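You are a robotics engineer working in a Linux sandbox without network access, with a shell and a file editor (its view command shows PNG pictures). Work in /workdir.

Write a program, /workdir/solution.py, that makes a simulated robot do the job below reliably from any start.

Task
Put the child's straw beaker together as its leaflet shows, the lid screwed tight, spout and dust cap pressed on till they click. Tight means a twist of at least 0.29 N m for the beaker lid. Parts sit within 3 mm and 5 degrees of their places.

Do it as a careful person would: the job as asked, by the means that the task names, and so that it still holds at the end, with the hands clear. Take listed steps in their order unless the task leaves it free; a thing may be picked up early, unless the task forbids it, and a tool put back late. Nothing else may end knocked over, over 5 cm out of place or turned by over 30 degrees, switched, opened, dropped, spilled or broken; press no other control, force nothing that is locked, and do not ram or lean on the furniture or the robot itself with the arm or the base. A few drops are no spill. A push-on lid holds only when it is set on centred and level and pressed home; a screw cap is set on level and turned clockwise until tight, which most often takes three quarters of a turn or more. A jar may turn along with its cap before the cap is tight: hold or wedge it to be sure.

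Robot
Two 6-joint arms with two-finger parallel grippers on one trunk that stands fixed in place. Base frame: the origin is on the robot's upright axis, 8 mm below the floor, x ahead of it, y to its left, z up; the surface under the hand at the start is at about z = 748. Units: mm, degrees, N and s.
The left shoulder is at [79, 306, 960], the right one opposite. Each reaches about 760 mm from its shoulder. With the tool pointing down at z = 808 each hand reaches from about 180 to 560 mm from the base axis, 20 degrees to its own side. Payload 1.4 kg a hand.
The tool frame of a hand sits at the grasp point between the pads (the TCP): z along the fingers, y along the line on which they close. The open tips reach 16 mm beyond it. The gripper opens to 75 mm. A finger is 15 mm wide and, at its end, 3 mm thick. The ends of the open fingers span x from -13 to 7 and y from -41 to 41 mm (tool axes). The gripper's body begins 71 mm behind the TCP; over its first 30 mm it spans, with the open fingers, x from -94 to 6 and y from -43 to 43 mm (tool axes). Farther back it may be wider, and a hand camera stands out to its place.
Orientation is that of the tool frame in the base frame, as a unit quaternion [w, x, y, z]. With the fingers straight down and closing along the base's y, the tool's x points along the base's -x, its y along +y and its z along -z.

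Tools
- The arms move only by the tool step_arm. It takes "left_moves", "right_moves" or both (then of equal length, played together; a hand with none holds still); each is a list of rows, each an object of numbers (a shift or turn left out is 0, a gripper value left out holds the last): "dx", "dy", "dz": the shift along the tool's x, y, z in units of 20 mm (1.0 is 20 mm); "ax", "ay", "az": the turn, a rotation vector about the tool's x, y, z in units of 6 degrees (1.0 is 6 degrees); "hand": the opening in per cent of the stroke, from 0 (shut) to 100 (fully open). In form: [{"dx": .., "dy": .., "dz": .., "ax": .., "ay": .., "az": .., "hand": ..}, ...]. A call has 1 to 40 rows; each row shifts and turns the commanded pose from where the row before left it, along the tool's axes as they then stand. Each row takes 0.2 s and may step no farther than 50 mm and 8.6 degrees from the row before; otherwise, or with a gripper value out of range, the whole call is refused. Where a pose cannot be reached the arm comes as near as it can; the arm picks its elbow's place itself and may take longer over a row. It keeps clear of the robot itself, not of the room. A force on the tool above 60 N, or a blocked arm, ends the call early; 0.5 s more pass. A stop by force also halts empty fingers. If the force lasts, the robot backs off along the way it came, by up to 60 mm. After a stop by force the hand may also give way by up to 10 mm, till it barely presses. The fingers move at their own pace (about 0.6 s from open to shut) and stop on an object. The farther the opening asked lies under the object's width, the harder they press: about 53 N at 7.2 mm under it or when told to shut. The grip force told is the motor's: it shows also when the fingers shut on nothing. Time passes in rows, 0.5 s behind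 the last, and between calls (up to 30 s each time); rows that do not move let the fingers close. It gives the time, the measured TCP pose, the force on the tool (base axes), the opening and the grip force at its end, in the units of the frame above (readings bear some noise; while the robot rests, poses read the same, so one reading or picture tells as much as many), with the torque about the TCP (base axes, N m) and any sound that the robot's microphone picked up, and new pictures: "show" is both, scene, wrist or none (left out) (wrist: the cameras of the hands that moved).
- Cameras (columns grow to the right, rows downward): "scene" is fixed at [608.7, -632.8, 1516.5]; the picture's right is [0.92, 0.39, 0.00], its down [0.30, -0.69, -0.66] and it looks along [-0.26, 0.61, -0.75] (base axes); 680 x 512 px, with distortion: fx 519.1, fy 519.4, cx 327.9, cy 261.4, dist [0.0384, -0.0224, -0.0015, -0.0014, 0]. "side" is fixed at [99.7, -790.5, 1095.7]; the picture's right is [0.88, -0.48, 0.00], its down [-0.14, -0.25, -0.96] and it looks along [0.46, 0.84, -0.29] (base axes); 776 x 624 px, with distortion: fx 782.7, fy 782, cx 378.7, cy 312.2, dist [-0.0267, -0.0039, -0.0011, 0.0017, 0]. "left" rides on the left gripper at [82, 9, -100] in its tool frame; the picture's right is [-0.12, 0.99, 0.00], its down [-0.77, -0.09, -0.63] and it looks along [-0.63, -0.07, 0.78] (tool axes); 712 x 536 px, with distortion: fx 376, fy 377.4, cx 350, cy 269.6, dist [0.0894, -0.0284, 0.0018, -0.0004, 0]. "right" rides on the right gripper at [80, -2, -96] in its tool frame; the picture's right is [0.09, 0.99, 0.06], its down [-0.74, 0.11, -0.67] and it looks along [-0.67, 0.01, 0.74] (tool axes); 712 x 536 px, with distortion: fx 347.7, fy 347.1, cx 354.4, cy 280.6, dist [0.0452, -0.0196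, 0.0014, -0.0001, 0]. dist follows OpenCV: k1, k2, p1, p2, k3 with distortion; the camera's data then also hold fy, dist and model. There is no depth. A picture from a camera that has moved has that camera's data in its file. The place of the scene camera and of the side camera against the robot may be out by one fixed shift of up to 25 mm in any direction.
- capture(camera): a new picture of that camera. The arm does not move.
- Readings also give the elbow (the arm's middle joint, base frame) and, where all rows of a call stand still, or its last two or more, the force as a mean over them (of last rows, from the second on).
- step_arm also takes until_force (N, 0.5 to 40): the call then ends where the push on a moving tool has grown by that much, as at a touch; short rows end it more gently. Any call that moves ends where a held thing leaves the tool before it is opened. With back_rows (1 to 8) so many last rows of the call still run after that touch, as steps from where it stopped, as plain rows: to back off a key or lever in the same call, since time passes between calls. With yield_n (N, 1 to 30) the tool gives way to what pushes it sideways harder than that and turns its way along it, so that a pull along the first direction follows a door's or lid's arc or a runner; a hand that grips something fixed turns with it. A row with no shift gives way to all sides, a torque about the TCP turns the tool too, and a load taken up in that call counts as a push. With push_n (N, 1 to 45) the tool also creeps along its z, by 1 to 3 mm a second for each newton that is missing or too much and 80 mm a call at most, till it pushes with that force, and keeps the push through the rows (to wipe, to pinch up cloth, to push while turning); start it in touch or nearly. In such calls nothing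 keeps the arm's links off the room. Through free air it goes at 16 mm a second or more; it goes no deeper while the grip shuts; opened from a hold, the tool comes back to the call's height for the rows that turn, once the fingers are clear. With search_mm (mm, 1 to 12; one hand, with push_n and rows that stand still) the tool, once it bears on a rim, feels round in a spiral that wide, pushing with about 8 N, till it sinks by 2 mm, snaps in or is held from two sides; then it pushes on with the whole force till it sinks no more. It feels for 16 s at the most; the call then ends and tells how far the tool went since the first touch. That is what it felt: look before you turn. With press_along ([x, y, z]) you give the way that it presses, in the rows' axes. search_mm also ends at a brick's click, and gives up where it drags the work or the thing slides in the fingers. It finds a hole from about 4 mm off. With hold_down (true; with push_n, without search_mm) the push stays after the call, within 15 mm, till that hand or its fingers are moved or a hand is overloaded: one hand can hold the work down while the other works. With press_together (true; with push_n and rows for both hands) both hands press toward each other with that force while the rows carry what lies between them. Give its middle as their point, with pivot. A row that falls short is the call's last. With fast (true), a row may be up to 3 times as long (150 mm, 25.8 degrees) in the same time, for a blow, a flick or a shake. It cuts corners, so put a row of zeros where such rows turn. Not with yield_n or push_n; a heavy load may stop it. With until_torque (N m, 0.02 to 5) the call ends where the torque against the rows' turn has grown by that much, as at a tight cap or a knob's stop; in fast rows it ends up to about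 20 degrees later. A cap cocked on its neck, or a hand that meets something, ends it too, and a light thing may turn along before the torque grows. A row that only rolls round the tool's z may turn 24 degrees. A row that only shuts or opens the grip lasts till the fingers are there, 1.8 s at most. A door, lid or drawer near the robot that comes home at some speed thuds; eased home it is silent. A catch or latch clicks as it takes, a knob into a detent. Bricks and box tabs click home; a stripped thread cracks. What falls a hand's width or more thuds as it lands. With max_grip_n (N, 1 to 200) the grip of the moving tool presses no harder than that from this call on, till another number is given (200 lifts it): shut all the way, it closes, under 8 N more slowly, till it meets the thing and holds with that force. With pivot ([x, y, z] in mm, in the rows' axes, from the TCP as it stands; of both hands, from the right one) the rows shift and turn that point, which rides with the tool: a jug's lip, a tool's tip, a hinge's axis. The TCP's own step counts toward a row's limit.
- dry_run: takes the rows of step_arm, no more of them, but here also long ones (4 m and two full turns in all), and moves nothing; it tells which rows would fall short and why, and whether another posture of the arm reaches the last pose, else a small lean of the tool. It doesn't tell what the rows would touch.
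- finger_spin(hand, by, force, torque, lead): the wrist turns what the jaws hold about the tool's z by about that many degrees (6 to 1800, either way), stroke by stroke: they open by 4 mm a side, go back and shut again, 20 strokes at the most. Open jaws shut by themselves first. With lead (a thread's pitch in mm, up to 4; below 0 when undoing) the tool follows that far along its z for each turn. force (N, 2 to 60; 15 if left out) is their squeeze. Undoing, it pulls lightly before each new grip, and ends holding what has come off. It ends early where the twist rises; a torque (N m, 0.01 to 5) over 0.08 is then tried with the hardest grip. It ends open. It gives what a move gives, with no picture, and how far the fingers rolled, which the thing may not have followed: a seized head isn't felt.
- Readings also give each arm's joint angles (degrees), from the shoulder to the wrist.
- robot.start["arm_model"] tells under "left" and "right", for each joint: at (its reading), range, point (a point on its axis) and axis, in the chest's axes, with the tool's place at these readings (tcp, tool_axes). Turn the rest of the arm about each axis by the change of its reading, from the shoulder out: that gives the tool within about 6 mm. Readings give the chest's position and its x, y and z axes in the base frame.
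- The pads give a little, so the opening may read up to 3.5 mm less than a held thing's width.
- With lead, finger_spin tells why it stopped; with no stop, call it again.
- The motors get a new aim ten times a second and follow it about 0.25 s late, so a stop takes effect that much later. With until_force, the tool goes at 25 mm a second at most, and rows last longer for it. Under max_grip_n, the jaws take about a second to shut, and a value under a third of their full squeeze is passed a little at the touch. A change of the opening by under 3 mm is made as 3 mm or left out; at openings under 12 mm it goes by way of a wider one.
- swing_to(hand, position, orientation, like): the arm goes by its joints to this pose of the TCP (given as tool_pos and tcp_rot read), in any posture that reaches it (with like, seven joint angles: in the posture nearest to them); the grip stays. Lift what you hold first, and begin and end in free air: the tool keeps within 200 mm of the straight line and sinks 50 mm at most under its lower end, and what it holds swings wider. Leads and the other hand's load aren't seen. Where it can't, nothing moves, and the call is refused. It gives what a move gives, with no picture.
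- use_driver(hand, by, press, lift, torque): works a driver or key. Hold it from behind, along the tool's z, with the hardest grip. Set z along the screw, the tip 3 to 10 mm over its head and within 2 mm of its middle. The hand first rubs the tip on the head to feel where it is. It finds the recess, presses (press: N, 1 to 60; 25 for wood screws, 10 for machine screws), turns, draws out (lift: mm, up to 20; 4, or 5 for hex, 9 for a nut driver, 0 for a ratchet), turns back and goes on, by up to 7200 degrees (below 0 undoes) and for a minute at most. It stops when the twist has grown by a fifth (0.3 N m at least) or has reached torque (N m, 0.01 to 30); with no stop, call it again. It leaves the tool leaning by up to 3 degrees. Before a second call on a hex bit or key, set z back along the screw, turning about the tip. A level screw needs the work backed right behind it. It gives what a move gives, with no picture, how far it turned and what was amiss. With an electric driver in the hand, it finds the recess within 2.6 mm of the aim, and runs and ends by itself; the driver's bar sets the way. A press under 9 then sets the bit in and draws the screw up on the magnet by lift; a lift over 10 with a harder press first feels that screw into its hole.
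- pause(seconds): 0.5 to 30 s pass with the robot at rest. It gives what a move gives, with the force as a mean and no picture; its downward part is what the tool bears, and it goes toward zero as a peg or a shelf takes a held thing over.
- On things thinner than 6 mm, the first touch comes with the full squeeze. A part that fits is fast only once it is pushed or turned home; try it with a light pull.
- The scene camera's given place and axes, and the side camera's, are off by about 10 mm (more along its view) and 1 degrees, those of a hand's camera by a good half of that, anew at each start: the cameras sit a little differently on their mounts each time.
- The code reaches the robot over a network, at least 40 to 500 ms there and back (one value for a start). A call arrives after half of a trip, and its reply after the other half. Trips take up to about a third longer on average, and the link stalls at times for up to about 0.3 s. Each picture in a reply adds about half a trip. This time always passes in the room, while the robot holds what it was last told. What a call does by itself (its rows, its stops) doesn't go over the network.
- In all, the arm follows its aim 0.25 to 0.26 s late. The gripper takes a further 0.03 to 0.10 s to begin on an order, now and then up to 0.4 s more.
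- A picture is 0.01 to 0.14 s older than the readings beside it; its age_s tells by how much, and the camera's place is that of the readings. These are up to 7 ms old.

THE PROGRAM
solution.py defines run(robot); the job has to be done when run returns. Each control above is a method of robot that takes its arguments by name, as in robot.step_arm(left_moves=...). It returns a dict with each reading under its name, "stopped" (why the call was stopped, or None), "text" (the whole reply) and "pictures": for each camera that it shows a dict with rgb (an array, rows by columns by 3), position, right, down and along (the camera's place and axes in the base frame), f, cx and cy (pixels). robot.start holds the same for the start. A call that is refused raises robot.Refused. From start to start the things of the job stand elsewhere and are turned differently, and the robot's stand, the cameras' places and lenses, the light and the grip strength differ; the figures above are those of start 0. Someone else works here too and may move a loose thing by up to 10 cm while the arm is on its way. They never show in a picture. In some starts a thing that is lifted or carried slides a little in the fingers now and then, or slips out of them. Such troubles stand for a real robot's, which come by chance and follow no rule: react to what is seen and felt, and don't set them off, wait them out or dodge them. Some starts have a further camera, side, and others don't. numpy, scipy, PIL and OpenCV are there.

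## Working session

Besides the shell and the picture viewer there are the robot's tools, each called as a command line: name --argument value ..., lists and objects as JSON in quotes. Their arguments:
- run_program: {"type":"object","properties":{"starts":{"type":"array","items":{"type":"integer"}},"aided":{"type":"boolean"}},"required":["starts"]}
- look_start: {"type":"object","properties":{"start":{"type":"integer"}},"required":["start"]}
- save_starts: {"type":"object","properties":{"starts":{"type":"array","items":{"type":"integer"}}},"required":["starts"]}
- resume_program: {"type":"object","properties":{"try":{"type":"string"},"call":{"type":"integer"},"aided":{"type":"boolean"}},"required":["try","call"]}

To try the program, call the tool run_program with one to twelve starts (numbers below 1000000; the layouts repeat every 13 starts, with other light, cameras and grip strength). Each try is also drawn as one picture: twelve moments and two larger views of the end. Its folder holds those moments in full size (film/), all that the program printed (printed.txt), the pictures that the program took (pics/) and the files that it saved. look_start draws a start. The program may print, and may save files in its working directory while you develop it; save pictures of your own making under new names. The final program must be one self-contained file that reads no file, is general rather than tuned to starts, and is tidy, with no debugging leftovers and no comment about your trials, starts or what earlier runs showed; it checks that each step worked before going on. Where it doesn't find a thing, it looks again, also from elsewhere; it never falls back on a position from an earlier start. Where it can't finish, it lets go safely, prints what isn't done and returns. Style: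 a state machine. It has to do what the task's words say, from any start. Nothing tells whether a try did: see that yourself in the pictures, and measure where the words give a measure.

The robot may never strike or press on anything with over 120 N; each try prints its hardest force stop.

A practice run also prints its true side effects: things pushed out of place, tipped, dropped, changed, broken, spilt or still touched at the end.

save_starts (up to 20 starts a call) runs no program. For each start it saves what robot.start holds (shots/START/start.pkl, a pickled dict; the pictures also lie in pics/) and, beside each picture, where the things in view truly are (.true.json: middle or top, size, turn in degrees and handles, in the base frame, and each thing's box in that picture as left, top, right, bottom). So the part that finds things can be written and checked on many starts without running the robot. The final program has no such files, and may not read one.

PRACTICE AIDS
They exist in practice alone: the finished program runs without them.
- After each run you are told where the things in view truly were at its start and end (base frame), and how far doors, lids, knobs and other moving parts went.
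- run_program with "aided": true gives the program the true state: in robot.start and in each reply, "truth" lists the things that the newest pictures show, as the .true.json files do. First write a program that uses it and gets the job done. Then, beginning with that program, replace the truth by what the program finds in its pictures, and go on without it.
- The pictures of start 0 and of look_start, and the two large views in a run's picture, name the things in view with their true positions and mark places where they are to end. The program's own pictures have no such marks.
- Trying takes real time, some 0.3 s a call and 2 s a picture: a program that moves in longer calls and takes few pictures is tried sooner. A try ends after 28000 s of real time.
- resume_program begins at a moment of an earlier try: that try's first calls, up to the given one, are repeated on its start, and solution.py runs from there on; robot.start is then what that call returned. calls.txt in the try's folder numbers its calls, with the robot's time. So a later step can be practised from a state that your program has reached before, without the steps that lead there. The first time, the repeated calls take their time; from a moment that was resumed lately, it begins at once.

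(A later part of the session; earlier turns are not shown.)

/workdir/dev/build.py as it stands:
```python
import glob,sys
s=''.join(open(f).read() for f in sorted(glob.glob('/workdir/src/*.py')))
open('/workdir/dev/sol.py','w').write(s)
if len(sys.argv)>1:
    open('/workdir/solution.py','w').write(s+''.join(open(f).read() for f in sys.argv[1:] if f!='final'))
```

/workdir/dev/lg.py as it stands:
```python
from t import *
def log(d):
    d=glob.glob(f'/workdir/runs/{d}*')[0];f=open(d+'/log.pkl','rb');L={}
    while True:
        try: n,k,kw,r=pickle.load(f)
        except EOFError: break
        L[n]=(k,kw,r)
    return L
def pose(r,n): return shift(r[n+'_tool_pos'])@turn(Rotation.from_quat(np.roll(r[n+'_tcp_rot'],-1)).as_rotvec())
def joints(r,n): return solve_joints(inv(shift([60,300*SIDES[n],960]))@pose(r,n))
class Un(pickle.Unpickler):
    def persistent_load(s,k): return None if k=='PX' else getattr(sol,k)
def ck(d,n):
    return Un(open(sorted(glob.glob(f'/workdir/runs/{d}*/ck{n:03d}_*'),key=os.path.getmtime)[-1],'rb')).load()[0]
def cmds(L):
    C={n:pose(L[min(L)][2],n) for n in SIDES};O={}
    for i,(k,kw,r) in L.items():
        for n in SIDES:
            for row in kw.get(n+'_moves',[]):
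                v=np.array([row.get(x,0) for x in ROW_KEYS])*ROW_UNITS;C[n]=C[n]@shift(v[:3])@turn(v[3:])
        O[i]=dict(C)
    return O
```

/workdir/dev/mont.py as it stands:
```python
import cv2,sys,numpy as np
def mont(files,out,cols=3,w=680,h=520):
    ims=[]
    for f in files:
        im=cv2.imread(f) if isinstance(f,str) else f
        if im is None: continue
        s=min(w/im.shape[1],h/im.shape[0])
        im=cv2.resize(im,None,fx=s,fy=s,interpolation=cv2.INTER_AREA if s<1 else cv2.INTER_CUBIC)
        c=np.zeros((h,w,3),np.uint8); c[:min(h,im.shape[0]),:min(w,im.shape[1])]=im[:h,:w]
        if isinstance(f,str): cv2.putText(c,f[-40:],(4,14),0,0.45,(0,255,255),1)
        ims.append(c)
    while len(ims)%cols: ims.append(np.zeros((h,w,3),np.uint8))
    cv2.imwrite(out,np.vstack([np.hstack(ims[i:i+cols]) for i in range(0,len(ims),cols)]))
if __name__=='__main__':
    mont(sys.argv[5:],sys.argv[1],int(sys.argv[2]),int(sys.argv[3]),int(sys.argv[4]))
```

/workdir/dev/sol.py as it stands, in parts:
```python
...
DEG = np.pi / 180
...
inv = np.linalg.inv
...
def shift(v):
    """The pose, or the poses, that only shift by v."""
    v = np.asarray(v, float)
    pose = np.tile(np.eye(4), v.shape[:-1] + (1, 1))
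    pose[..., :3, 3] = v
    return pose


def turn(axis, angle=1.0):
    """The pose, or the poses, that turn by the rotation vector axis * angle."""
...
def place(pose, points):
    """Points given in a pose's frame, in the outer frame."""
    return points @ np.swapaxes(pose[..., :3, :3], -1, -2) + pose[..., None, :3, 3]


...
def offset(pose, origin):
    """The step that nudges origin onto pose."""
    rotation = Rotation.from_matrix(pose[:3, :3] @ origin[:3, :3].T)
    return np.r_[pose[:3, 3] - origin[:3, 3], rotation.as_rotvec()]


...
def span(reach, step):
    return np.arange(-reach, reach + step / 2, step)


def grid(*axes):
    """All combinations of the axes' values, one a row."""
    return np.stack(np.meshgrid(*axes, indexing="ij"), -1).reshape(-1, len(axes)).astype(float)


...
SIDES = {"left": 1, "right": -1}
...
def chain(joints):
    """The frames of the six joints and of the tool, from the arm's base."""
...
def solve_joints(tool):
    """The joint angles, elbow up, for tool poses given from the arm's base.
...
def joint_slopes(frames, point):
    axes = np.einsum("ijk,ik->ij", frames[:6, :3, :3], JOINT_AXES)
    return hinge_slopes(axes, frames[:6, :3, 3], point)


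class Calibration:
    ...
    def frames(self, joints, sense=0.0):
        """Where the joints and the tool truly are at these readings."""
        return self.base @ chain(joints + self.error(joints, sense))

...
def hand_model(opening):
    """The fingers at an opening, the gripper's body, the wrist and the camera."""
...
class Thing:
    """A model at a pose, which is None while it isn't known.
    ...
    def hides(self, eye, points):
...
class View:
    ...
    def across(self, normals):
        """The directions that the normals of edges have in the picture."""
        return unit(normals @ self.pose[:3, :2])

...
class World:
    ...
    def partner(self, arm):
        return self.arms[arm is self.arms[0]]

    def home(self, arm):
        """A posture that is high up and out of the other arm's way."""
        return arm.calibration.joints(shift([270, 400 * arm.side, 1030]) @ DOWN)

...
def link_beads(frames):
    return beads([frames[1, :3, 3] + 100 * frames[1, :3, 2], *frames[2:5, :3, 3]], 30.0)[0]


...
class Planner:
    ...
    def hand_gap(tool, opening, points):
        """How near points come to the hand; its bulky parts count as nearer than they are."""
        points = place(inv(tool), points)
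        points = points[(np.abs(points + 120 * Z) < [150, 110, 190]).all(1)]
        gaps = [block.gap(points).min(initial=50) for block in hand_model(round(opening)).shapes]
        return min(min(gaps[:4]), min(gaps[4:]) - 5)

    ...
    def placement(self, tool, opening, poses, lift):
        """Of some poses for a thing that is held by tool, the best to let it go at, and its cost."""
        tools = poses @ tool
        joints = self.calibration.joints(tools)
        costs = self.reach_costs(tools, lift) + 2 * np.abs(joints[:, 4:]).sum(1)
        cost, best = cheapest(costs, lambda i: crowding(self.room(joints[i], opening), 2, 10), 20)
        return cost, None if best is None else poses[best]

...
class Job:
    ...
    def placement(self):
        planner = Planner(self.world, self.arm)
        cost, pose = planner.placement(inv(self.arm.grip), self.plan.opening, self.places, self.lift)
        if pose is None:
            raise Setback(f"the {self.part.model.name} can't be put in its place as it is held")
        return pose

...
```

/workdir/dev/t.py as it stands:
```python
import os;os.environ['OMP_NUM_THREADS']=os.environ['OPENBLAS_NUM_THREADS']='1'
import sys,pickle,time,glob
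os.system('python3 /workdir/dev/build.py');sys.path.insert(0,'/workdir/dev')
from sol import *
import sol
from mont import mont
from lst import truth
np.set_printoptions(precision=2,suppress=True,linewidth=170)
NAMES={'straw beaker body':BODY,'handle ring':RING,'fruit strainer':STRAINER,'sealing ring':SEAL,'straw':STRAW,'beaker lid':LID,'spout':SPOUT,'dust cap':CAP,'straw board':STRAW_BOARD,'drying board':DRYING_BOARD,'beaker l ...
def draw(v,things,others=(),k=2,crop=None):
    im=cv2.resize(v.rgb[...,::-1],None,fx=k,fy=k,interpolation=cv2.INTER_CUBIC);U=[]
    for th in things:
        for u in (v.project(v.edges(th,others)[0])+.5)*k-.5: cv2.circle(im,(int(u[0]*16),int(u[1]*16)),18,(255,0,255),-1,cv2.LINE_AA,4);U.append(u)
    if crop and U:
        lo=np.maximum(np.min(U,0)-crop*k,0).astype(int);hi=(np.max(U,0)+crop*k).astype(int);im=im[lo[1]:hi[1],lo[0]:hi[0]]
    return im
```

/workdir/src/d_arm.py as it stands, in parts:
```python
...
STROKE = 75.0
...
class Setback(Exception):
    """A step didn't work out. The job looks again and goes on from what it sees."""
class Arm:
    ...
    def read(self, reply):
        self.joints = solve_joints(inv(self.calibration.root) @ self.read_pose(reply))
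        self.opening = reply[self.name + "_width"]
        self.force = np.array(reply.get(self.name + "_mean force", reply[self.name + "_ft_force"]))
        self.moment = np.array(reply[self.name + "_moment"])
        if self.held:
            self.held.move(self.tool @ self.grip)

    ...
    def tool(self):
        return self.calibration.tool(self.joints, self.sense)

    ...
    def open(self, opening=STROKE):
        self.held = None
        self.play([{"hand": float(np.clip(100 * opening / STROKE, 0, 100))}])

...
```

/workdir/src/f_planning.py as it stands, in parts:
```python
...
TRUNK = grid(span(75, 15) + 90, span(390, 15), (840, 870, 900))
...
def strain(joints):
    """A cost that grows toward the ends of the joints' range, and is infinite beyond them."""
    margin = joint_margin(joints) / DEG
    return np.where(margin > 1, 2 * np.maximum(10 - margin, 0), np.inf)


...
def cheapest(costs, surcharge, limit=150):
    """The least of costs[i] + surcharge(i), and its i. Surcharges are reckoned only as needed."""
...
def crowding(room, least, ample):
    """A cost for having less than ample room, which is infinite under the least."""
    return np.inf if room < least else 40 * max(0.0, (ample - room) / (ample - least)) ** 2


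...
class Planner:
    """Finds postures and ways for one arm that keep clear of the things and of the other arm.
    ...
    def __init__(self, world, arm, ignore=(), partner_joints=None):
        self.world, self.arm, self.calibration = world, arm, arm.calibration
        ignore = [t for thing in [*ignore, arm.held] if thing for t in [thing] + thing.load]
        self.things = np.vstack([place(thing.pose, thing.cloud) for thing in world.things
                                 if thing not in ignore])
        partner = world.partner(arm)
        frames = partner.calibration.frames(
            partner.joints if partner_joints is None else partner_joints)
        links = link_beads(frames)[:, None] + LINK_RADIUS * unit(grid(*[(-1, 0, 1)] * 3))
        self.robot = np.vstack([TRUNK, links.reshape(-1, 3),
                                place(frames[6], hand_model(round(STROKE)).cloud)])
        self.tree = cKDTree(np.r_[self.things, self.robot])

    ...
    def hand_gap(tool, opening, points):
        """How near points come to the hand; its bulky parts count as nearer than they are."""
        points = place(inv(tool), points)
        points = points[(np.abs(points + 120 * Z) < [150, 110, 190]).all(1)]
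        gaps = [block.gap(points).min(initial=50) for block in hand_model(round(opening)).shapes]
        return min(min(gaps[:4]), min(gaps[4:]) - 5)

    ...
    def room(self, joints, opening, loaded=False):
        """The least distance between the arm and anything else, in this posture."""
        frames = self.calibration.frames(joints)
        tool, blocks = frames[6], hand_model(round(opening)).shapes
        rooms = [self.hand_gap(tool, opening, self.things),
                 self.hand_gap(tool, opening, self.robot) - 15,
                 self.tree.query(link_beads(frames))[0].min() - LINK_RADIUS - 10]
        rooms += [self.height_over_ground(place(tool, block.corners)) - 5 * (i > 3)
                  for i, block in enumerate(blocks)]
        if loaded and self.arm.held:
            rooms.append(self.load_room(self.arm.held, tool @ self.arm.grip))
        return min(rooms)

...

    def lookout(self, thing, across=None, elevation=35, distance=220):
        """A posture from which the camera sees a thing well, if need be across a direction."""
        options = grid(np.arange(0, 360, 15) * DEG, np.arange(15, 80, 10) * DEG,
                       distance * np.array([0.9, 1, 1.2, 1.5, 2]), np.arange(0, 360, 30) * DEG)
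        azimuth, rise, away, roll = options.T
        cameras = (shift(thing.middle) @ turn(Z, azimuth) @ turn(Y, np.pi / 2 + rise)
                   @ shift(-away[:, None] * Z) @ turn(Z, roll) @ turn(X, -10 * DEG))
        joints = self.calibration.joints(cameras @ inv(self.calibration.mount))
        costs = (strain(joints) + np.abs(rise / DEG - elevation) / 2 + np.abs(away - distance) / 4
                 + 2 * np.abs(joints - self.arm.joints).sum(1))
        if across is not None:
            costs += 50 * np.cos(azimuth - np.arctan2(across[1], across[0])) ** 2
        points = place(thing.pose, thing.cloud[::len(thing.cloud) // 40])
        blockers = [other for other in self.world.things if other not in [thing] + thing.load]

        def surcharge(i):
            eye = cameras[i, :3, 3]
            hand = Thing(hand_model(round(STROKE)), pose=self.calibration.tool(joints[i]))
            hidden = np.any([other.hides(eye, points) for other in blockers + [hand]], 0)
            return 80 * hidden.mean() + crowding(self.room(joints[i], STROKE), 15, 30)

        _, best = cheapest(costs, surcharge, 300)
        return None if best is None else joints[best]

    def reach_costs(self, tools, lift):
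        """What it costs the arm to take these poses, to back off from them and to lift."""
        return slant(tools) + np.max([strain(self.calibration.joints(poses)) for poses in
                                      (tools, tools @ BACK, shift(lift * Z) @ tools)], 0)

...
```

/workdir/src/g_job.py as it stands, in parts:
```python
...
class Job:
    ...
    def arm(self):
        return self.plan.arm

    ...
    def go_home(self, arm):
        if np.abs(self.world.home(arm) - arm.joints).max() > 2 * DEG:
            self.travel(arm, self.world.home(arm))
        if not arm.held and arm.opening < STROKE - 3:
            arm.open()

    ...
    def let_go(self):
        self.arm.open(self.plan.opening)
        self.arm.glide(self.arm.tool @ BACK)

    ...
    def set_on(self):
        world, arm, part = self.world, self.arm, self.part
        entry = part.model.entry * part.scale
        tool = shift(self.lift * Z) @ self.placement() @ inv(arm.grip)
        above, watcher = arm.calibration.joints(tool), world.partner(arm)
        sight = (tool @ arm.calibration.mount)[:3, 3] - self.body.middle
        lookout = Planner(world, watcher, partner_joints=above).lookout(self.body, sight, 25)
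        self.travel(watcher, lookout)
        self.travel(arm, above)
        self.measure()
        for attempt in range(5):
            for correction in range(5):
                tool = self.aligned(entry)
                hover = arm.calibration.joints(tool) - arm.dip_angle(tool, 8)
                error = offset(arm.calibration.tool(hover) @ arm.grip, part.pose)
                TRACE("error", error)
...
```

View /workdir/v/a.png

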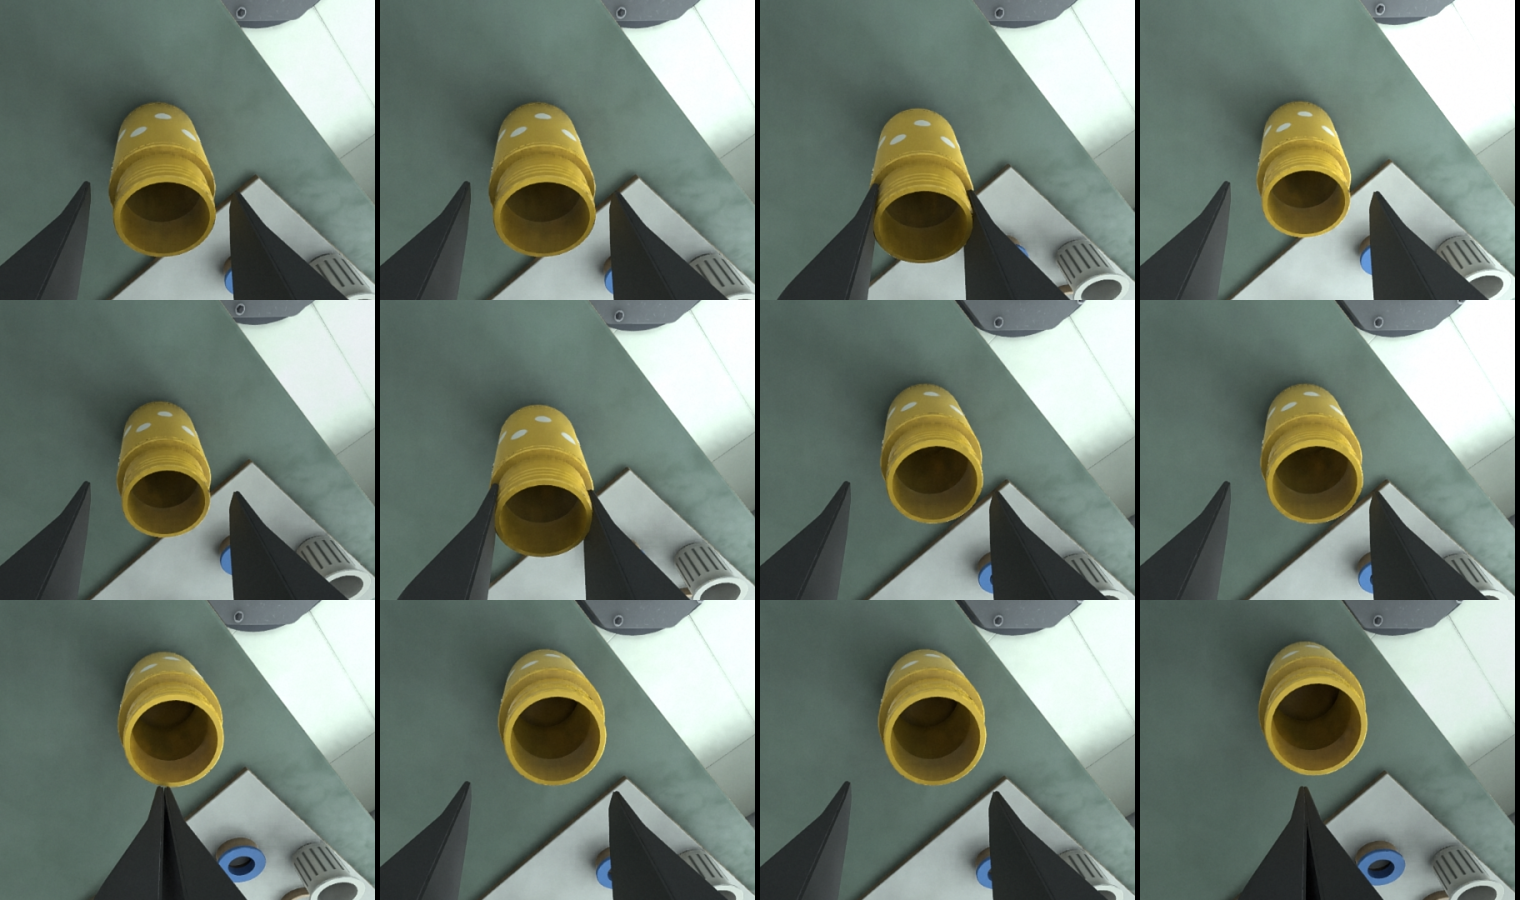

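```bash
cd /workdir && python3 - <<'E'
p='/workdir/src/f_planning.py';s=open(p).read()
a=s.index("    def lookout");b=s.index("    def reach_costs")
s=s[:a]+'''    def lookout(self, points, subjects, across=None, elevation=35):
        """A posture from which the camera sees points on some things, if need be across a line."""
        options = grid(np.arange(0, 360, 12) * DEG, np.arange(10, 80, 10) * DEG,
                       (200, 235, 270, 310, 360, 430), np.arange(0, 360, 30) * DEG)
        azimuth, rise, away, roll = options.T
        cameras = (shift(points.mean(0)) @ turn(Z, azimuth) @ turn(Y, np.pi / 2 + rise)
                   @ shift(-away[:, None] * Z) @ turn(Z, roll) @ turn(X, -16 * DEG))
        joints = self.calibration.joints(cameras @ inv(self.calibration.mount))
        costs = (strain(joints) + np.abs(rise / DEG - elevation) / 2 + away / 8
                 + 2 * np.abs(joints - self.arm.joints).sum(1))
        if across is not None:
            costs += 50 * np.cos(azimuth - np.arctan2(across[1], across[0])) ** 2
        blockers = [thing for thing in self.world.things if thing not in subjects] + [self.partner]

        def surcharge(i):
            eye = cameras[i, :3, 3]
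            hand = Thing(hand_model(round(STROKE)), pose=self.calibration.tool(joints[i]))
            hidden = np.any([thing.hides(eye, points) for thing in blockers + [hand]], 0)
            return 60 * hidden.mean() + crowding(self.room(joints[i], STROKE), 20, 45)

        _, best = cheapest(costs, surcharge, 600)
        return None if best is None else joints[best]

'''+s[b:]
s=s.replace('''        self.robot = np.vstack([TRUNK, links.reshape(-1, 3),
                                place(frames[6], hand_model(round(STROKE)).cloud)])
''','''        self.partner = Thing(hand_model(round(partner.opening)), pose=frames[6])
        self.robot = np.vstack([TRUNK, links.reshape(-1, 3), place(frames[6], self.partner.cloud)])
''')
s=s.replace("[150, 110, 190]","[200, 160, 240]").replace("min(initial=50)","min(initial=100)")
s=s.replace("self.robot) - 15,","self.robot) - 45,").replace("LINK_RADIUS - 10]","LINK_RADIUS - 20]")
open(p,'w').write(s)
p='/workdir/src/g_job.py';s=open(p).read()
s=s.replace('''        lookout = Planner(world, watcher, partner_joints=above).lookout(self.body, sight, 25)
''','''        mouth = place(self.body.pose, grid((-25, 0, 25), (-25, 0, 25), (50, 90, 110, 130)))
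        lookout = Planner(world, watcher, partner_joints=above).lookout(
            mouth, [part, self.body] + self.body.load, sight, 20)
''')
s=s.replace('''        self.arm.open(self.plan.opening)
        self.arm.glide''','''        for opening in (self.arm.opening + 3, self.arm.opening + 7, self.plan.opening):
            self.arm.open(opening)
        self.arm.glide''')
s=s.replace("if np.abs(self.world.home(arm) - arm.joints).max() > 2 * DEG","if np.abs(self.world.home(arm) - arm.joints).max() > 8 * DEG")
open(p,'w').write(s)
E
echo '{"from":"/workdir/runs/009_start11/ck084_SET_ON.pk","load":4,"quiet":1}' > dev/cfg.json; python3 dev/build.py dev/h.py
```

```text
(no output)
```

resume_program --try "009_start11" --call 84

```text
start 11: the program crashed; ended at 167 s after 0 calls; force stops 0; side effects: straw cup ring is still touched; picture: runs/012_start11/film.png
truly, at the start (base frame, mm): straw beaker body middle [468.0, -88.0, 780.0], turned 2.0 degrees; handle ring middle [555.0, 246.0, 764.0], turned 142.0 degrees; fruit strainer middle [394.0, 143.0, 765.0], turned 78.0 degrees; sealing ring middle [439.0, 81.0, 753.0], turned -150.0 degrees; straw middle [515.0, -437.0, 796.0], turned -108.0 degrees; beaker lid middle [388.0, -464.0, 756.0], turned -158.0 degrees; spout middle [563.0, -388.0, 752.0], turned -127.0 degrees; dust cap middle [326.0, -226.0, 756.0], turned -117.0 degrees; straw board middle [482.0, -353.0, 756.0], turned -99.0 degrees; drying board middle [500.0, 136.0, 765.0], turned -93.0 degrees
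truly, at the end (base frame, mm): straw beaker body middle [402.0, -70.0, 780.0], turned -41.0 degrees; handle ring middle [554.0, 247.0, 786.0], turned 143.0 degrees; fruit strainer middle [394.0, 143.0, 765.0], turned 78.0 degrees; sealing ring middle [439.0, 81.0, 753.0], turned -150.0 degrees; straw middle [515.0, -437.0, 796.0], turned -108.0 degrees; beaker lid middle [388.0, -464.0, 756.0], turned -158.0 degrees; spout middle [563.0, -388.0, 752.0], turned -127.0 degrees; dust cap middle [326.0, -226.0, 756.0], turned -117.0 degrees; drying board middle [500.0, 136.0, 765.0], turned -93.0 degrees; straw board middle [482.0, -353.0, 756.0], turned -99.0 degrees
== 84 t=0 SET_ON
Traceback (most recent call last):
  File "solution.py", line 1804, in run
    try: state = getattr(JOB, state.name.lower())()
                 ~~~~~~~~~~~~~~~~~~~~~~~~~~~~~~~~^^
  File "solution.py", line 1700, in set_on
    self.travel(watcher, lookout)
    ~~~~~~~~~~~^^^^^^^^^^^^^^^^^^
  File "solution.py", line 1548, in travel
    for stop in Planner(self.world, arm).route(joints):
                ~~~~~~~~~~~~~~~~~~~~~~~~~~~~~~^^^^^^^^
  File "solution.py", line 1435, in route
    ways = [[start + first, goal + last] for first, last in lifts]
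                            ~~~~~^~~~~~
TypeError: unsupported operand type(s) for +: 'NoneType' and 'float'
```

```bash
cd /workdir && cat > dev/x.py <<'E'
from lg import *
j=ck('009',84);w=j.world;arm=j.arm;wa=w.partner(arm)
tool = shift(j.lift * Z) @ j.placement() @ inv(arm.grip);above=arm.calibration.joints(tool)
print(above/DEG,tool[:3,3])
P=Planner(w,wa,partner_joints=above)
points = place(j.body.pose, grid((-25, 0, 25), (-25, 0, 25), (50, 90, 110, 130)))
options = grid(np.arange(0, 360, 12) * DEG, np.arange(10, 80, 10) * DEG,(200, 235, 270, 310, 360, 430), np.arange(0, 360, 30) * DEG)
azimuth, rise, away, roll = options.T
cameras = (shift(points.mean(0)) @ turn(Z, azimuth) @ turn(Y, np.pi / 2 + rise) @ shift(-away[:, None] * Z) @ turn(Z, roll) @ turn(X, -16 * DEG))
q = wa.calibration.joints(cameras @ inv(wa.calibration.mount));ok=np.isfinite(strain(q));print(ok.sum())
R=[]
for i in np.nonzero(ok)[0]:
    fr=wa.calibration.frames(q[i]);t=fr[6]
    R.append([away[i],P.hand_gap(t,75,P.things),P.hand_gap(t,75,P.robot)-45,P.tree.query(link_beads(fr))[0].min()-65,P.room(q[i],75)])
R=np.array(R)
for d in np.unique(away): print(d,(R[:,0]==d).sum(),(R[R[:,0]==d,1:]>20).sum(0),np.median(R[R[:,0]==d,1:],0))
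E
python3 dev/x.py
```

```text
[ -38.11   55.48   41.4    80.77  -13.72 -100.07] [397.47 -62.9  910.94]
2720
200.0 673 [636   3 284   0] [ 47.05 -66.89   7.78 -66.89]
235.0 598 [575   6 326   0] [ 80.42 -64.83  24.43 -64.83]
270.0 525 [510  15 369   5] [ 95.   -54.72  46.31 -54.72]
310.0 433 [426  22 349  20] [ 95.   -43.48  71.2  -43.48]
360.0 331 [330  16 291  16] [ 95.   -28.    98.79 -28.  ]
430.0 160 [160  52 142  52] [ 95.     9.78 105.86   9.78]
```

```bash
cd /workdir && python3 - <<'E'
p='/workdir/src/f_planning.py';s=open(p).read()
a=s.index("    def lookout");b=s.index("    def reach_costs")
s=s[:a]+'''    def lookout(self, points, subjects, across=None, elevation=35):
        """A posture from which the camera sees points on some things, if need be across a line."""
        options = grid(np.arange(0, 360, 15) * DEG, np.arange(10, 80, 12) * DEG,
                       (220, 260, 300, 350, 420), np.arange(0, 360, 30) * DEG, span(22, 22) * DEG)
        azimuth, rise, away, roll, pan = options.T
        cameras = (shift(points.mean(0)) @ turn(Z, azimuth) @ turn(Y, np.pi / 2 + rise)
                   @ shift(-away[:, None] * Z) @ turn(Z, roll) @ turn(X, -15 * DEG) @ turn(Y, pan))
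        tools = cameras @ inv(self.calibration.mount)
        joints = self.calibration.joints(tools)
        costs = (strain(joints) + np.abs(rise / DEG - elevation) / 2 + away / 8 + 10 * np.abs(pan)
                 + 2 * np.abs(joints - self.arm.joints).sum(1))
        if across is not None:
            costs += 50 * np.cos(azimuth - np.arctan2(across[1], across[0])) ** 2
        hand, able = hand_model(round(STROKE)), np.isfinite(costs)
        corners = place(tools[able], np.vstack([block.corners for block in hand.shapes[2:]]))
        cramped = (cKDTree(self.robot).query(corners, distance_upper_bound=70)[0] < 70).any(1)
        costs[able] += np.where(cramped, np.inf, 0)
        blockers = [thing for thing in self.world.things if thing not in subjects] + [self.partner]

        def surcharge(i):
            hidden = [thing.hides(cameras[i, :3, 3], points)
                      for thing in blockers + [Thing(hand, pose=tools[i])]]
            return 60 * np.any(hidden, 0).mean() + crowding(self.room(joints[i], STROKE), 15, 35)

        _, best = cheapest(costs, surcharge, 1000)
        if best is None:
            raise Setback(f"the {self.arm.name} hand finds no place to look from")
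        return joints[best]

'''+s[b:]
open(p,'w').write(s)
E
cat > dev/x.py <<'E'
from lg import *
j=ck('009',84);w=j.world;arm=j.arm;wa=w.partner(arm)
tool = shift(j.lift * Z) @ j.placement() @ inv(arm.grip);above=arm.calibration.joints(tool)
P=Planner(w,wa,partner_joints=above)
points = place(j.body.pose, grid((-25, 0, 25), (-25, 0, 25), (50, 90, 110, 130)))
t0=time.time();s=(tool @ arm.calibration.mount)[:3, 3] - j.body.middle
q=P.lookout(points,[j.part,j.body],s,20);print(time.time()-t0,q/DEG,s,(wa.calibration.tool(q)@wa.calibration.mount)[:3,3]-points.mean(0))
E
python3 dev/x.py;  python3 dev/build.py dev/h.py
```

```text
0.41977906227111816 [-12.99  45.53  91.34  59.59  53.35 104.06] [-30.33 -46.95 243.47] [ 124.35 -215.39  167.75]
```

resume_program --try "009_start11" --call 84

```text
start 11: the program ran to its end; ended at 636 s after 272 calls; force stops 0; side effects: none; picture: runs/013_start11/film.png
truly, at the start (base frame, mm): straw beaker body middle [468.0, -88.0, 780.0], turned 2.0 degrees; handle ring middle [555.0, 246.0, 764.0], turned 142.0 degrees; fruit strainer middle [394.0, 143.0, 765.0], turned 78.0 degrees; sealing ring middle [439.0, 81.0, 753.0], turned -150.0 degrees; straw middle [515.0, -437.0, 796.0], turned -108.0 degrees; beaker lid middle [388.0, -464.0, 756.0], turned -158.0 degrees; spout middle [563.0, -388.0, 752.0], turned -127.0 degrees; dust cap middle [326.0, -226.0, 756.0], turned -117.0 degrees; straw board middle [482.0, -353.0, 756.0], turned -99.0 degrees; drying board middle [500.0, 136.0, 765.0], turned -93.0 degrees
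truly, at the end (base frame, mm): straw beaker body middle [405.0, -79.0, 780.0], turned -42.0 degrees; handle ring middle [405.0, -79.0, 786.0], turned -91.0 degrees; fruit strainer middle [405.0, -79.0, 805.0], turned 95.0 degrees; sealing ring middle [405.0, -79.0, 828.0], turned 43.0 degrees; straw middle [515.0, -437.0, 796.0], turned -108.0 degrees; beaker lid middle [405.0, -79.0, 833.0], turned 162.0 degrees; spout middle [563.0, -388.0, 752.0], turned -127.0 degrees; dust cap middle [326.0, -226.0, 756.0], turned -117.0 degrees; drying board middle [500.0, 136.0, 765.0], turned -93.0 degrees; straw board middle [482.0, -353.0, 756.0], turned -99.0 degrees; beaker leaflet middle [779.0, -160.0, 865.0], turned -96.0 degrees
] [-0.7 -0.2]
    209 error [ 1.1 -1.1 -1.7 -0.2 -0.1 -0. ]
    215 relative [ 0.1 -0.6  5.8] [-0.6 -0.1]
    215 error [ 1.8 -0.9  2.2 -0.3 -0.2 -0. ]
    221 relative [ 2.5 -0.1  9. ] [-1.2 -0.1]
    221 error [-0.3  0.5 -1.   0.2  0.2 -0. ]
    224 relative [-0.8 -0.3 -0.9] [0.1 0. ]
    227 relative [ 0.4 -0.2  7.9] [-0.6 -0.1]
    227 error [ 1.2 -1.   0.1 -0.2 -0.2 -0. ]
    231 relative [ 2.5 -0.3  8.3] [-1.  -0.1]
    231 error [-0.2  0.6 -0.3  0.   0.1 -0. ]
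    237 relative [1.5 0.1 7.7] [-0.7 -0. ]
    237 error [ 0.3 -0.4  0.3 -0.1 -0.2 -0. ]
    240 relative [-0.9  0.1 -2.6] [ 0.3 -0. ]
    243 relative [ -0.1   0.7 -37.6] [ 0.  -1.2]
== 247 t=442 CHECK
     249 track beaker body 0.55 [-0.1 -0.7  0.3 -0.2 -0.   0.1]
    249 seated [ 1.1 -0.8  0.1] [-0.1 -0.1]
== 249 t=442 CHOOSE
== 249 t=442 PICK sealing ring left cost 0 pitch 0 open 73 [-27.  55.  72.  51.  -2. -39.]
    261 grasp [-0.9 -1.7 -2.   0.2 -0.1 -0. ]
    262 width 45.6 46.86
== 264 t=478 SET_ON
    270 relative [ 2.1  0.1 26. ] [-0.9 -0.3]
    270 error [ -0.5  -0.4 -18.   -0.3   0.3  -0. ]
    277 relative [ 1.6 -0.6  8.1] [-1.4 -0. ]
    277 error [ 0.3 -0.1 -0.1  0.2  0.4 -0. ]
    280 relative [ 0.5 -0.4 -1.7] [-0.2 -0.5]
    283 relative [ 2.6 -0.7  6.5] [-1.2  0. ]
    283 error [-0.3  0.7  1.5  0.1  0.3 -0. ]
    289 relative [ 2.4 -0.7  8.5] [-1.  -0.1]
    289 error [-0.2  0.5 -0.5 -0.1  0.2 -0. ]
    292 relative [ 0.1 -0.1 -3.2] [ 0.4 -0.4]
    295 relative [ 1.2 -0.3 -3.5] [-0.1 -0.2]
== 299 t=535 CHECK
     301 track beaker body 0.57 [ 3.4 -7.4 -0.3  0.8  0.2 -0.7]
    301 seated [-0.3 -0.5  0.2] [-0.3 -0.5]
== 301 t=535 CHOOSE
== 301 t=535 PICK lid right cost 14 pitch 0 open 68 [-19.  35. 112.  31.  -1. -97.]
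    308 grasp [-3.2  0.6  0.4 -0.2 -0.2 -0.3]
    309 width 56.4 57.7
== 311 t=563 SET_ON
    316 relative [ 0.6 -2.6 22. ] [-0.   0.1]
    316 error [  3.2   3.8 -13.9   0.7  -1.    0. ]
    323 relative [1.4 1.8 8.9] [-0.3 -1.2]
    323 error [-0.5  1.2 -0.8  0.   0.1  0. ]
    329 relative [-0.4  1.3  7.4] [ 0.  -0.8]
    329 error [ 1.2  0.2  0.6  0.1 -0.4  0. ]
    335 relative [-0.6  2.7  7.1] [-0.1 -1.1]
    335 error [ 0.3 -0.9  0.9 -0.  -0.1  0. ]
    341 relative [0.8 3.3 7.3] [-0.3 -1.3]
    341 error [-1.1 -0.4  0.8 -0.   0.1  0. ]
    344 relative [-0.4  2.   8.1] [-0.1 -1.1]
    347 relative [-0.6  0.  -2.5] [0.1 0.4]
    350 relative [ -0.6   0.1 -12. ] [ 0.4 -0.4]
== 354 t=636 CHECK
    356 seated [-0.9 -0.4  4.9] [ 0.1 -0.6]
== 356 t=636 CHOOSE
```

```bash
cd /workdir; head -62 runs/013_start11/printed.txt | cut -c1-110 | paste - - | tr -s ' '; cd runs/013_start11; python3 ../../dev/mont.py ../../v/a.png 4 400 450 $(ls t*_crin* | sed -n '3,4p') t237_c* t289_c* t344_c*
```

```text
== 84 t=0 SET_ON	 91 relative [ 1. 1.6 73.1] [-0.4 -0.2]
 91 error [ 0.1 -2.6 -65. -0.4 -0.3 -0. ]	 98 relative [3.9 2.1 9.4] [-1.3 -0.2]
 98 error [-2.2 -0.6 -1.4 0.2 0.3 -0. ]	 104 relative [4. 1.6 9.9] [-1.1 -0.3]
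 104 error [-1.8 -0.1 -1.8 0. 0.3 -0. ]	 110 relative [ 2.4 -0.3 9.7] [-0.9 -0.3]
 110 error [ 0.6 0.1 -1.7 -0.2 0. -0. ]	 113 relative [-0.9 -0.5 -3.3] [ 0.3 -0. ]
 116 relative [ 0.7 -0.1 -16.6] [ 0.1 -0.3]	== 120 t=236 CHECK
 122 track beaker body 0.57 [-0.5 0.3 -0.4 0.1 0.2 0. ]	 122 seated [-0.4 0.2 0.3] [-0.2 -0.7]
== 122 t=236 CHOOSE	== 122 t=236 PICK fruit strainer left cost 2 pitch 10 open 73 [-16. 41. 93. 49. -9. -50.]
 130 grasp [-0.6 0.2 -1. 0.4 0.1 -0.2]	 131 width 45.0 46.66
== 133 t=264 SET_ON	 139 relative [ 2.9 -2. 23.5] [-0.8 0.4]
 139 error [ 0.7 2.1 -15.5 0.2 -0.4 -0. ]	 146 relative [3.8 2.4 6.6] [-1.2 -0.1]
 146 error [-2.9 -0.3 1.4 0.2 0.2 -0. ]	 152 relative [0.5 0.1 5.4] [-0.2 -0.2]
 152 error [ 1. -1.1 2.6 -0.6 -0.4 -0. ]	 158 relative [2.7 0.2 8.6] [-1.1 0. ]
 158 error [-0.7 0.5 -0.6 0.2 0. -0. ]	 164 relative [1.6 0.8 8.2] [-0.8 -0.2]
 164 error [-0.3 -0.8 -0.1 -0.2 0. -0. ]	 170 relative [3.6 0.8 7.7] [-1.4 -0.2]
 173 relative [ 0.5 0.4 -1.4] [-0.1 -0.1]	 176 relative [2.3 0.6 5.3] [-1. -0.2]
 176 error [-0.7 -0.1 2.7 -0. 0.1 -0. ]	 179 relative [2.4 1. 8.7] [-0.9 -0.1]
 179 error [-1.1 -0.3 -0.7 -0. -0. -0. ]	 185 relative [ 3.1 -0.4 9.5] [-1.3 -0.1]
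 185 error [-0.6 1.1 -1.5 0.3 0.3 -0. ]	 191 relative [2.5 0.2 6.6] [-1.1 -0. ]
 191 error [-0.5 0.3 1.4 0.2 0.1 -0. ]	 194 relative [0.5 0.1 0.4] [-0.1 0.1]
 197 relative [1.6 0.2 6.9] [-0.9 -0. ]	 197 error [ 0.1 -0.3 1.1 0. -0.1 -0. ]
 203 relative [1.5 0.1 5.6] [-0.8 -0.1]	 203 error [ 0.3 -0.4 2.5 -0.1 -0.1 -0. ]
 206 relative [-0.8 -0.1 -0.1] [ 0. -0.]	 209 relative [0.5 0. 9.7] [-0.7 -0.2]
 209 error [ 1.1 -1.1 -1.7 -0.2 -0.1 -0. ]	 215 relative [ 0.1 -0.6 5.8] [-0.6 -0.1]
 215 error [ 1.8 -0.9 2.2 -0.3 -0.2 -0. ]	 221 relative [ 2.5 -0.1 9. ] [-1.2 -0.1]
 221 error [-0.3 0.5 -1. 0.2 0.2 -0. ]	 224 relative [-0.8 -0.3 -0.9] [0.1 0. ]
 227 relative [ 0.4 -0.2 7.9] [-0.6 -0.1]	 227 error [ 1.2 -1. 0.1 -0.2 -0.2 -0. ]
 231 relative [ 2.5 -0.3 8.3] [-1. -0.1]	 231 error [-0.2 0.6 -0.3 0. 0.1 -0. ]
 237 relative [1.5 0.1 7.7] [-0.7 -0. ]	 237 error [ 0.3 -0.4 0.3 -0.1 -0.2 -0. ]
 240 relative [-0.9 0.1 -2.6] [ 0.3 -0. ]	 243 relative [ -0.1 0.7 -37.6] [ 0. -1.2]
== 247 t=442 CHECK	 249 track beaker body 0.55 [-0.1 -0.7 0.3 -0.2 -0. 0.1]
```

View /workdir/v/a.png

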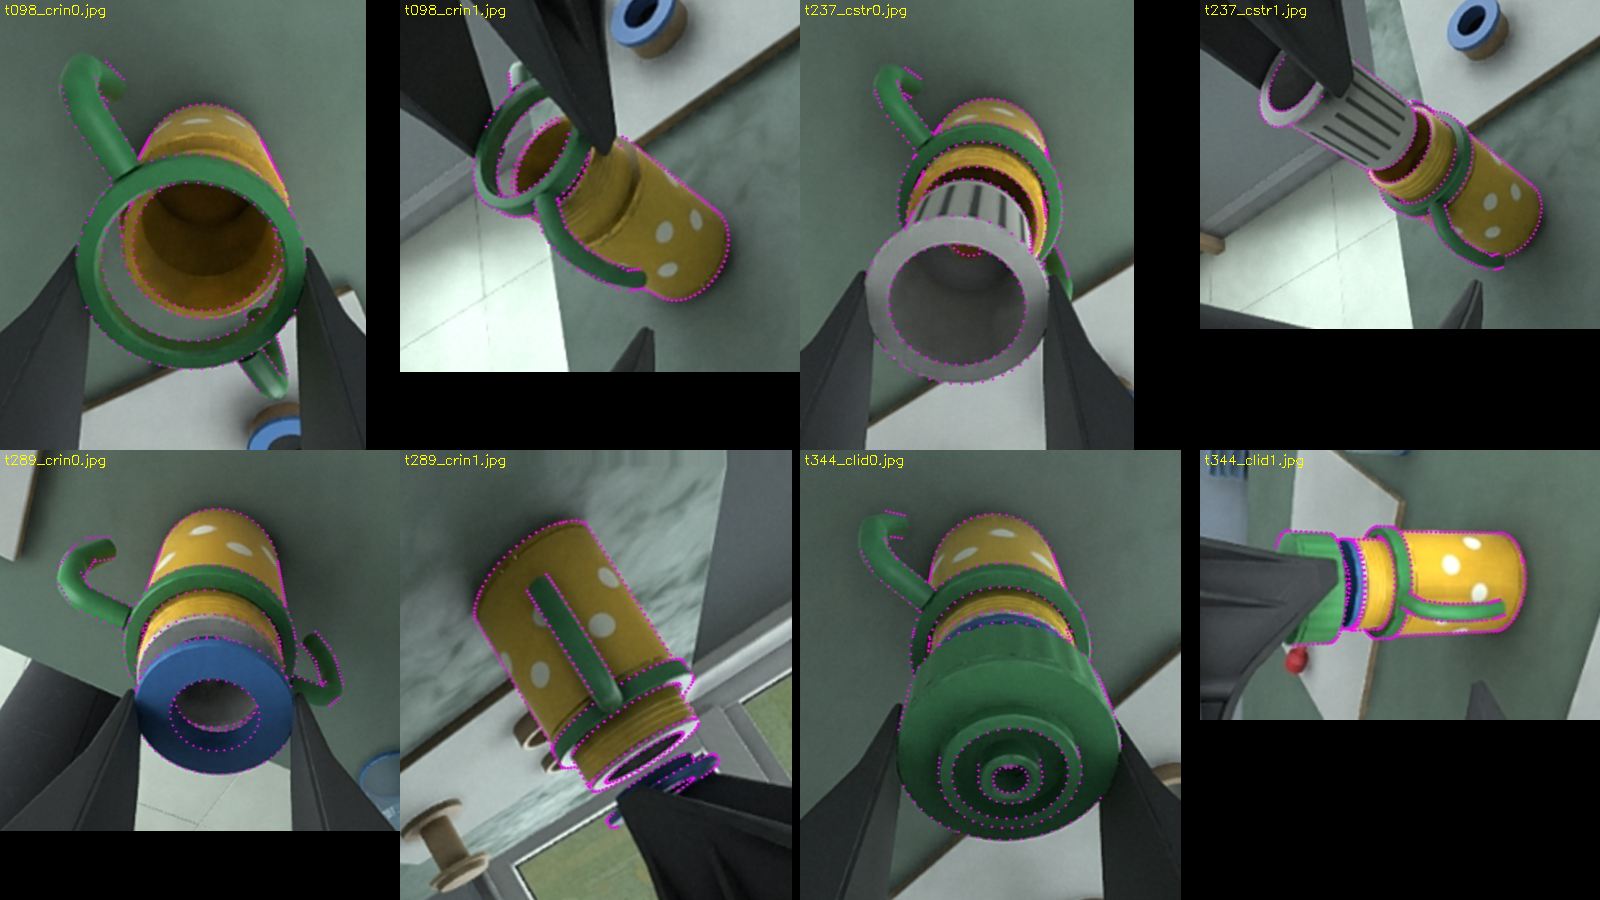

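```bash
cd /workdir && cat > dev/x.py <<'E'
from lg import *
L={k:v for k,v in log('009').items() if k<=84};L.update({k:v for k,v in log('013').items() if k>84});C=cmds(L)
last=None;G=[]
for i,(k,kw,r) in L.items():
    for n in SIDES:
        if n+'_moves' in kw and i>84:
            rows=kw[n+'_moves'];q=joints(r,n);a=solve_joints(inv(shift([60,300*SIDES[n],960]))@C[i][n])
            d=len(rows)>=9 and rows[-2]['az']*rows[-3]['az']<0
            if d:
                if last is None or i-last>12: G.append([])
                G[-1].append(np.r_[i,(a-q)/DEG,q/DEG,offset(C[i][n],pose(r,n))[:3]]);last=i
            elif len(rows)==9: print(i,'dip',(q-pq)/DEG,(a-pa)/DEG,r[n+'_ft_force'])
            pq,pa=q,a
for g in G:
    g=np.array(g);print(g[0,0],len(g),g[0,7:13].round(),'mean',g[:,1:7].mean(0),'sd',g[:,1:7].std(0),g[:,13:].std(0))
print(np.array(G[1])[:16,:7])
E
python3 dev/x.py
```

```text
111 dip [-0.07  1.51  0.11 -0.25 -0.1  -0.06] [-0.08  1.98 -0.36  0.48  0.08 -0.02] [-2.1, 2.0, 0.3]
171 dip [ 0.06  1.01  0.21  0.06 -0.06 -0.08] [ 0.06  1.59  0.28 -0.46  0.01  0.03] [-4.5, 2.7, -1.0]
195 dip [ 0.02 -0.89 -0.01  0.13  0.03  0.05] [-0.06 -1.69 -0.47  0.38  0.06 -0.08] [1.9, -2.2, -0.4]
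207 dip [-0.01 -1.05 -0.23  0.36  0.1   0.06] [ 0.02 -1.84  0.04  0.2  -0.05 -0.01] [-3.6, 3.3, -1.5]
222 dip [-0.    1.24  0.04  0.26 -0.06  0.04] [-0.07  1.97 -0.43  0.23 -0.    0.08] [-2.5, 1.6, -1.6]
225 dip [ 0.08 -1.18 -0.03  0.06 -0.01 -0.08] [ 0.01 -1.78  0.01  0.28 -0.07  0.04] [2.0, -0.8, 0.4]
238 dip [-0.01  1.2   0.21 -0.18  0.06 -0.1 ] [-0.08  1.7  -0.03  0.06 -0.03  0.1 ] [-1.4, 0.0, -1.4]
290 dip [-0.1   1.56 -0.22  0.01  0.09 -0.04] [-0.03  1.84 -0.15  0.1  -0.05 -0.05] [-1.4, 1.6, 0.0]
88.0 69 [ -38.   48.   42.   81.  -14. -100.] mean [-0.06 -0.5  -0.21  0.08 -0.36  0.08] sd [0.09 0.29 0.43 0.35 0.17 0.13] [1.08 0.7  2.29]
258.0 15 [-27.  54.  75.  47.  -2. -39.] mean [-0.19 -0.69  0.09  0.23 -0.22  0.14] sd [0.04 0.2  0.32 0.19 0.08 0.08] [0.99 0.71 1.53]
304.0 23 [-19.  22. 110.  39.  -1. -97.] mean [-0.12 -0.6   0.47 -0.08 -0.02  0.12] sd [0.12 0.25 0.35 0.34 0.13 0.2 ] [0.69 0.98 1.08]
[[258.    -0.16  -0.53  -0.14   0.44  -0.36  -0.07]
 [259.    -0.15  -0.49  -0.39   0.43  -0.24   0.09]
 [260.    -0.23  -0.83   0.32   0.    -0.31   0.2 ]
 [261.    -0.11  -0.66   0.52  -0.1   -0.24   0.2 ]
 [263.    -0.14  -1.13   0.87  -0.16  -0.38   0.27]
 [272.    -0.27  -0.78   0.27   0.15  -0.15   0.19]
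 [273.    -0.16  -0.76  -0.19   0.14  -0.17   0.18]
 [274.    -0.17  -0.81   0.17   0.35  -0.23   0.13]
 [275.    -0.24  -0.68  -0.13   0.36  -0.13   0.14]
 [278.    -0.24  -0.29   0.24   0.32  -0.21   0.08]
 [281.    -0.21  -0.96  -0.02   0.34  -0.22   0.08]
 [284.    -0.19  -0.67   0.07   0.23  -0.14   0.2 ]
 [285.    -0.24  -0.5   -0.39   0.39  -0.19   0.04]
 [286.    -0.23  -0.56  -0.04   0.41  -0.2    0.13]
 [287.    -0.18  -0.73   0.17   0.18  -0.09   0.19]]
```

```bash
cd /workdir && cat > dev/x.py <<'E'
from lg import *
L={k:v for k,v in log('009').items() if k<=84};L.update({k:v for k,v in log('013').items() if k>84});C=cmds(L)
for lo,hi in((141,170),(318,343)):
  q0=None
  for i,(k,kw,r) in L.items():
    for n in SIDES:
        if n+'_moves' in kw and lo<=i<=hi:
            rows=kw[n+'_moves'];q=joints(r,n);a=solve_joints(inv(shift([60,300*SIDES[n],960]))@C[i][n])
            if q0 is None: q0=q;p0=pose(r,n);print(q/DEG)
            fr=chain(q);J=joint_slopes(fr,fr[6,:3,3])
            print(i,len(rows),((a-q0)/DEG)[:5],((a-q)/DEG)[:5],offset(pose(r,n),p0)[:3])
E
python3 dev/x.py
```

```text
[-39.38  52.3   49.83  71.21 -10.51 -92.66]
141 9 [ 0.05 -0.13 -0.55  0.12 -0.43] [ 0.05 -0.13 -0.55  0.12 -0.43] [0. 0. 0.]
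142 9 [ 0.12 -0.34 -0.49  0.4  -0.68] [-0.08 -0.23 -0.21 -0.12 -0.19] [-0.3  0.9  2.7]
143 9 [ 0.06 -0.43 -0.29  0.31 -0.59] [-0.08 -0.37 -0.51 -0.25 -0.39] [-1.8  2.4 -0.6]
144 9 [ 0.04 -0.53 -0.35  0.22 -0.64] [-0.06 -0.7   0.15 -0.22 -0.42] [0.2 0.2 1. ]
147 9 [-0.23 -0.54 -0.52  0.57 -0.51] [-0.02 -0.49  0.07 -0.28 -0.26] [-2.6 -1.1  3.2]
148 9 [-0.2  -0.6  -0.3   0.49 -0.44] [-0.07 -0.05 -1.15  0.62 -0.31] [-2.7  0.2  0.8]
149 9 [-0.22 -0.36 -0.95  0.98 -0.46] [-0.09 -0.21  0.   -0.28 -0.32] [-2.  -0.4  5.5]
150 9 [-0.24 -0.35 -0.66  0.75 -0.47] [-0.17 -0.96  0.12 -0.48 -0.33] [-2.6  0.9 -1.8]
153 9 [-0.12 -0.56 -0.24  0.34 -0.63] [-0.03 -0.67 -0.09 -0.18 -0.37] [-2.2 -0.1 -0.1]
154 9 [-0.06 -0.7  -0.16  0.33 -0.67] [-0.1  -0.31 -0.77  0.35 -0.52] [-1.4  1.1  0.5]
155 9 [-0.09 -0.52 -0.54  0.63 -0.76] [ 0.03 -0.6  -0.88  0.39 -0.43] [-3.2  0.2 -2. ]
156 9 [-0.04 -0.58 -0.71  0.75 -0.75] [ 0.03 -0.27 -0.72  0.32 -0.45] [-2.1 -0.2  2.8]
159 9 [-0.15 -0.72 -0.62  0.79 -0.61] [-0.02  0.01 -1.65  0.71 -0.3 ] [-4.1  0.8  1.6]
160 9 [-0.16 -0.37 -1.4   1.15 -0.5 ] [ 0.01 -0.22 -0.7   0.55 -0.42] [-0.8 -1.5  4.5]
161 9 [-0.15 -0.46 -0.97  1.1  -0.55] [ 0.06 -0.21 -0.17  0.11 -0.31] [-2.3 -1.4  5.8]
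162 9 [-0.12 -0.48 -0.59  0.9  -0.51] [-0.01 -0.37 -0.28  0.08 -0.45] [-2.3  0.4  2.2]
165 9 [-0.14 -0.44 -0.62  0.85 -0.58] [ 0.02 -0.55 -0.56  0.15 -0.57] [-3.   0.6 -0.9]
166 9 [-0.13 -0.67 -0.65  0.76 -0.72] [-0.05 -0.55 -0.34  0.2  -0.42] [-1.7 -0.5  2.7]
167 9 [-0.17 -0.71 -0.53  0.77 -0.66] [ 0.06 -0.33 -0.67  0.31 -0.41] [-3.4 -0.7  2.7]
168 9 [-0.14 -0.63 -0.64  0.82 -0.63] [-0.1  -0.27 -0.94  0.93 -0.44] [-0.8 -0.4  1.9]
[33.02 43.74 70.36 63.17  0.96 -4.55]
318 9 [-0.1  -0.35  0.3  -0.12 -0.03] [-0.1  -0.35  0.3  -0.12 -0.03] [0. 0. 0.]
319 9 [-0.16 -0.36  0.49 -0.2  -0.06] [ 0.07 -0.3  -0.2   0.29  0.03] [-0.2 -2.1 -2.5]
320 9 [-0.07 -0.33  0.25  0.02 -0.03] [-0.06 -0.64  0.34  0.01 -0.09] [-0.1  0.  -1.8]
321 9 [-0.1  -0.47  0.4  -0.03 -0.07] [-0.   -0.4   0.17 -0.12 -0.02] [-0.8 -1.4 -0.3]
324 9 [ 0.02 -0.37  0.33  0.04 -0.  ] [-0.09 -0.3  -0.02  0.22 -0.02] [-1.4  0.4 -0.9]
325 9 [-0.04 -0.26  0.2   0.21  0.  ] [-0.07 -0.54  0.51 -0.17 -0.08] [-0.7  0.2 -0.5]
326 9 [-0.04 -0.38  0.47  0.02 -0.03] [-0.06 -0.7   0.62 -0.14 -0.11] [-0.7  0.2 -1.6]
327 9 [-0.03 -0.49  0.61 -0.03 -0.05] [-0.19 -0.72  0.45 -0.19 -0.18] [-2.6  0.5 -2.1]
330 9 [ 0.04 -0.61  0.79 -0.32 -0.13] [-0.06 -0.59  0.38 -0.09  0.07] [-1.2 -0.2 -1.5]
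331 9 [ 0.09 -0.59  0.74 -0.3   0.01] [-0.16 -0.57  0.25  0.04  0.11] [-1.9  1.  -1.9]
332 9 [ 0.04 -0.58  0.67 -0.23  0.06] [-0.35 -0.63  0.69 -0.09  0.1 ] [-1.1  2.8 -0.3]
333 9 [-0.06 -0.6   0.83 -0.26  0.07] [-0.17 -0.87  0.79 -0.18  0.02] [-0.9  0.8 -2. ]
336 9 [-0.18 -0.62  0.72 -0.15  0.03] [-0.19 -0.72  0.43 -0.14  0.18] [-1.3 -1.  -1.8]
337 9 [-0.17 -0.64  0.59 -0.18  0.12] [-0.12 -0.88  0.6  -0.13 -0.04] [-0.3  0.1 -1.7]
338 9 [-0.13 -0.73  0.67 -0.18  0.01] [-0.05 -0.93  0.91 -0.45 -0.04] [-0.1 -0.3 -0.3]
339 9 [-0.08 -0.78  0.83 -0.32 -0.03] [-0.2  -0.83  0.48  0.09 -0.02] [-0.7  0.8 -1.9]
342 9 [-0.   -0.95  1.08 -0.36  0.04] [-0.22 -1.    0.83 -0.32  0.11] [-1.8  0.7 -1.3]
```

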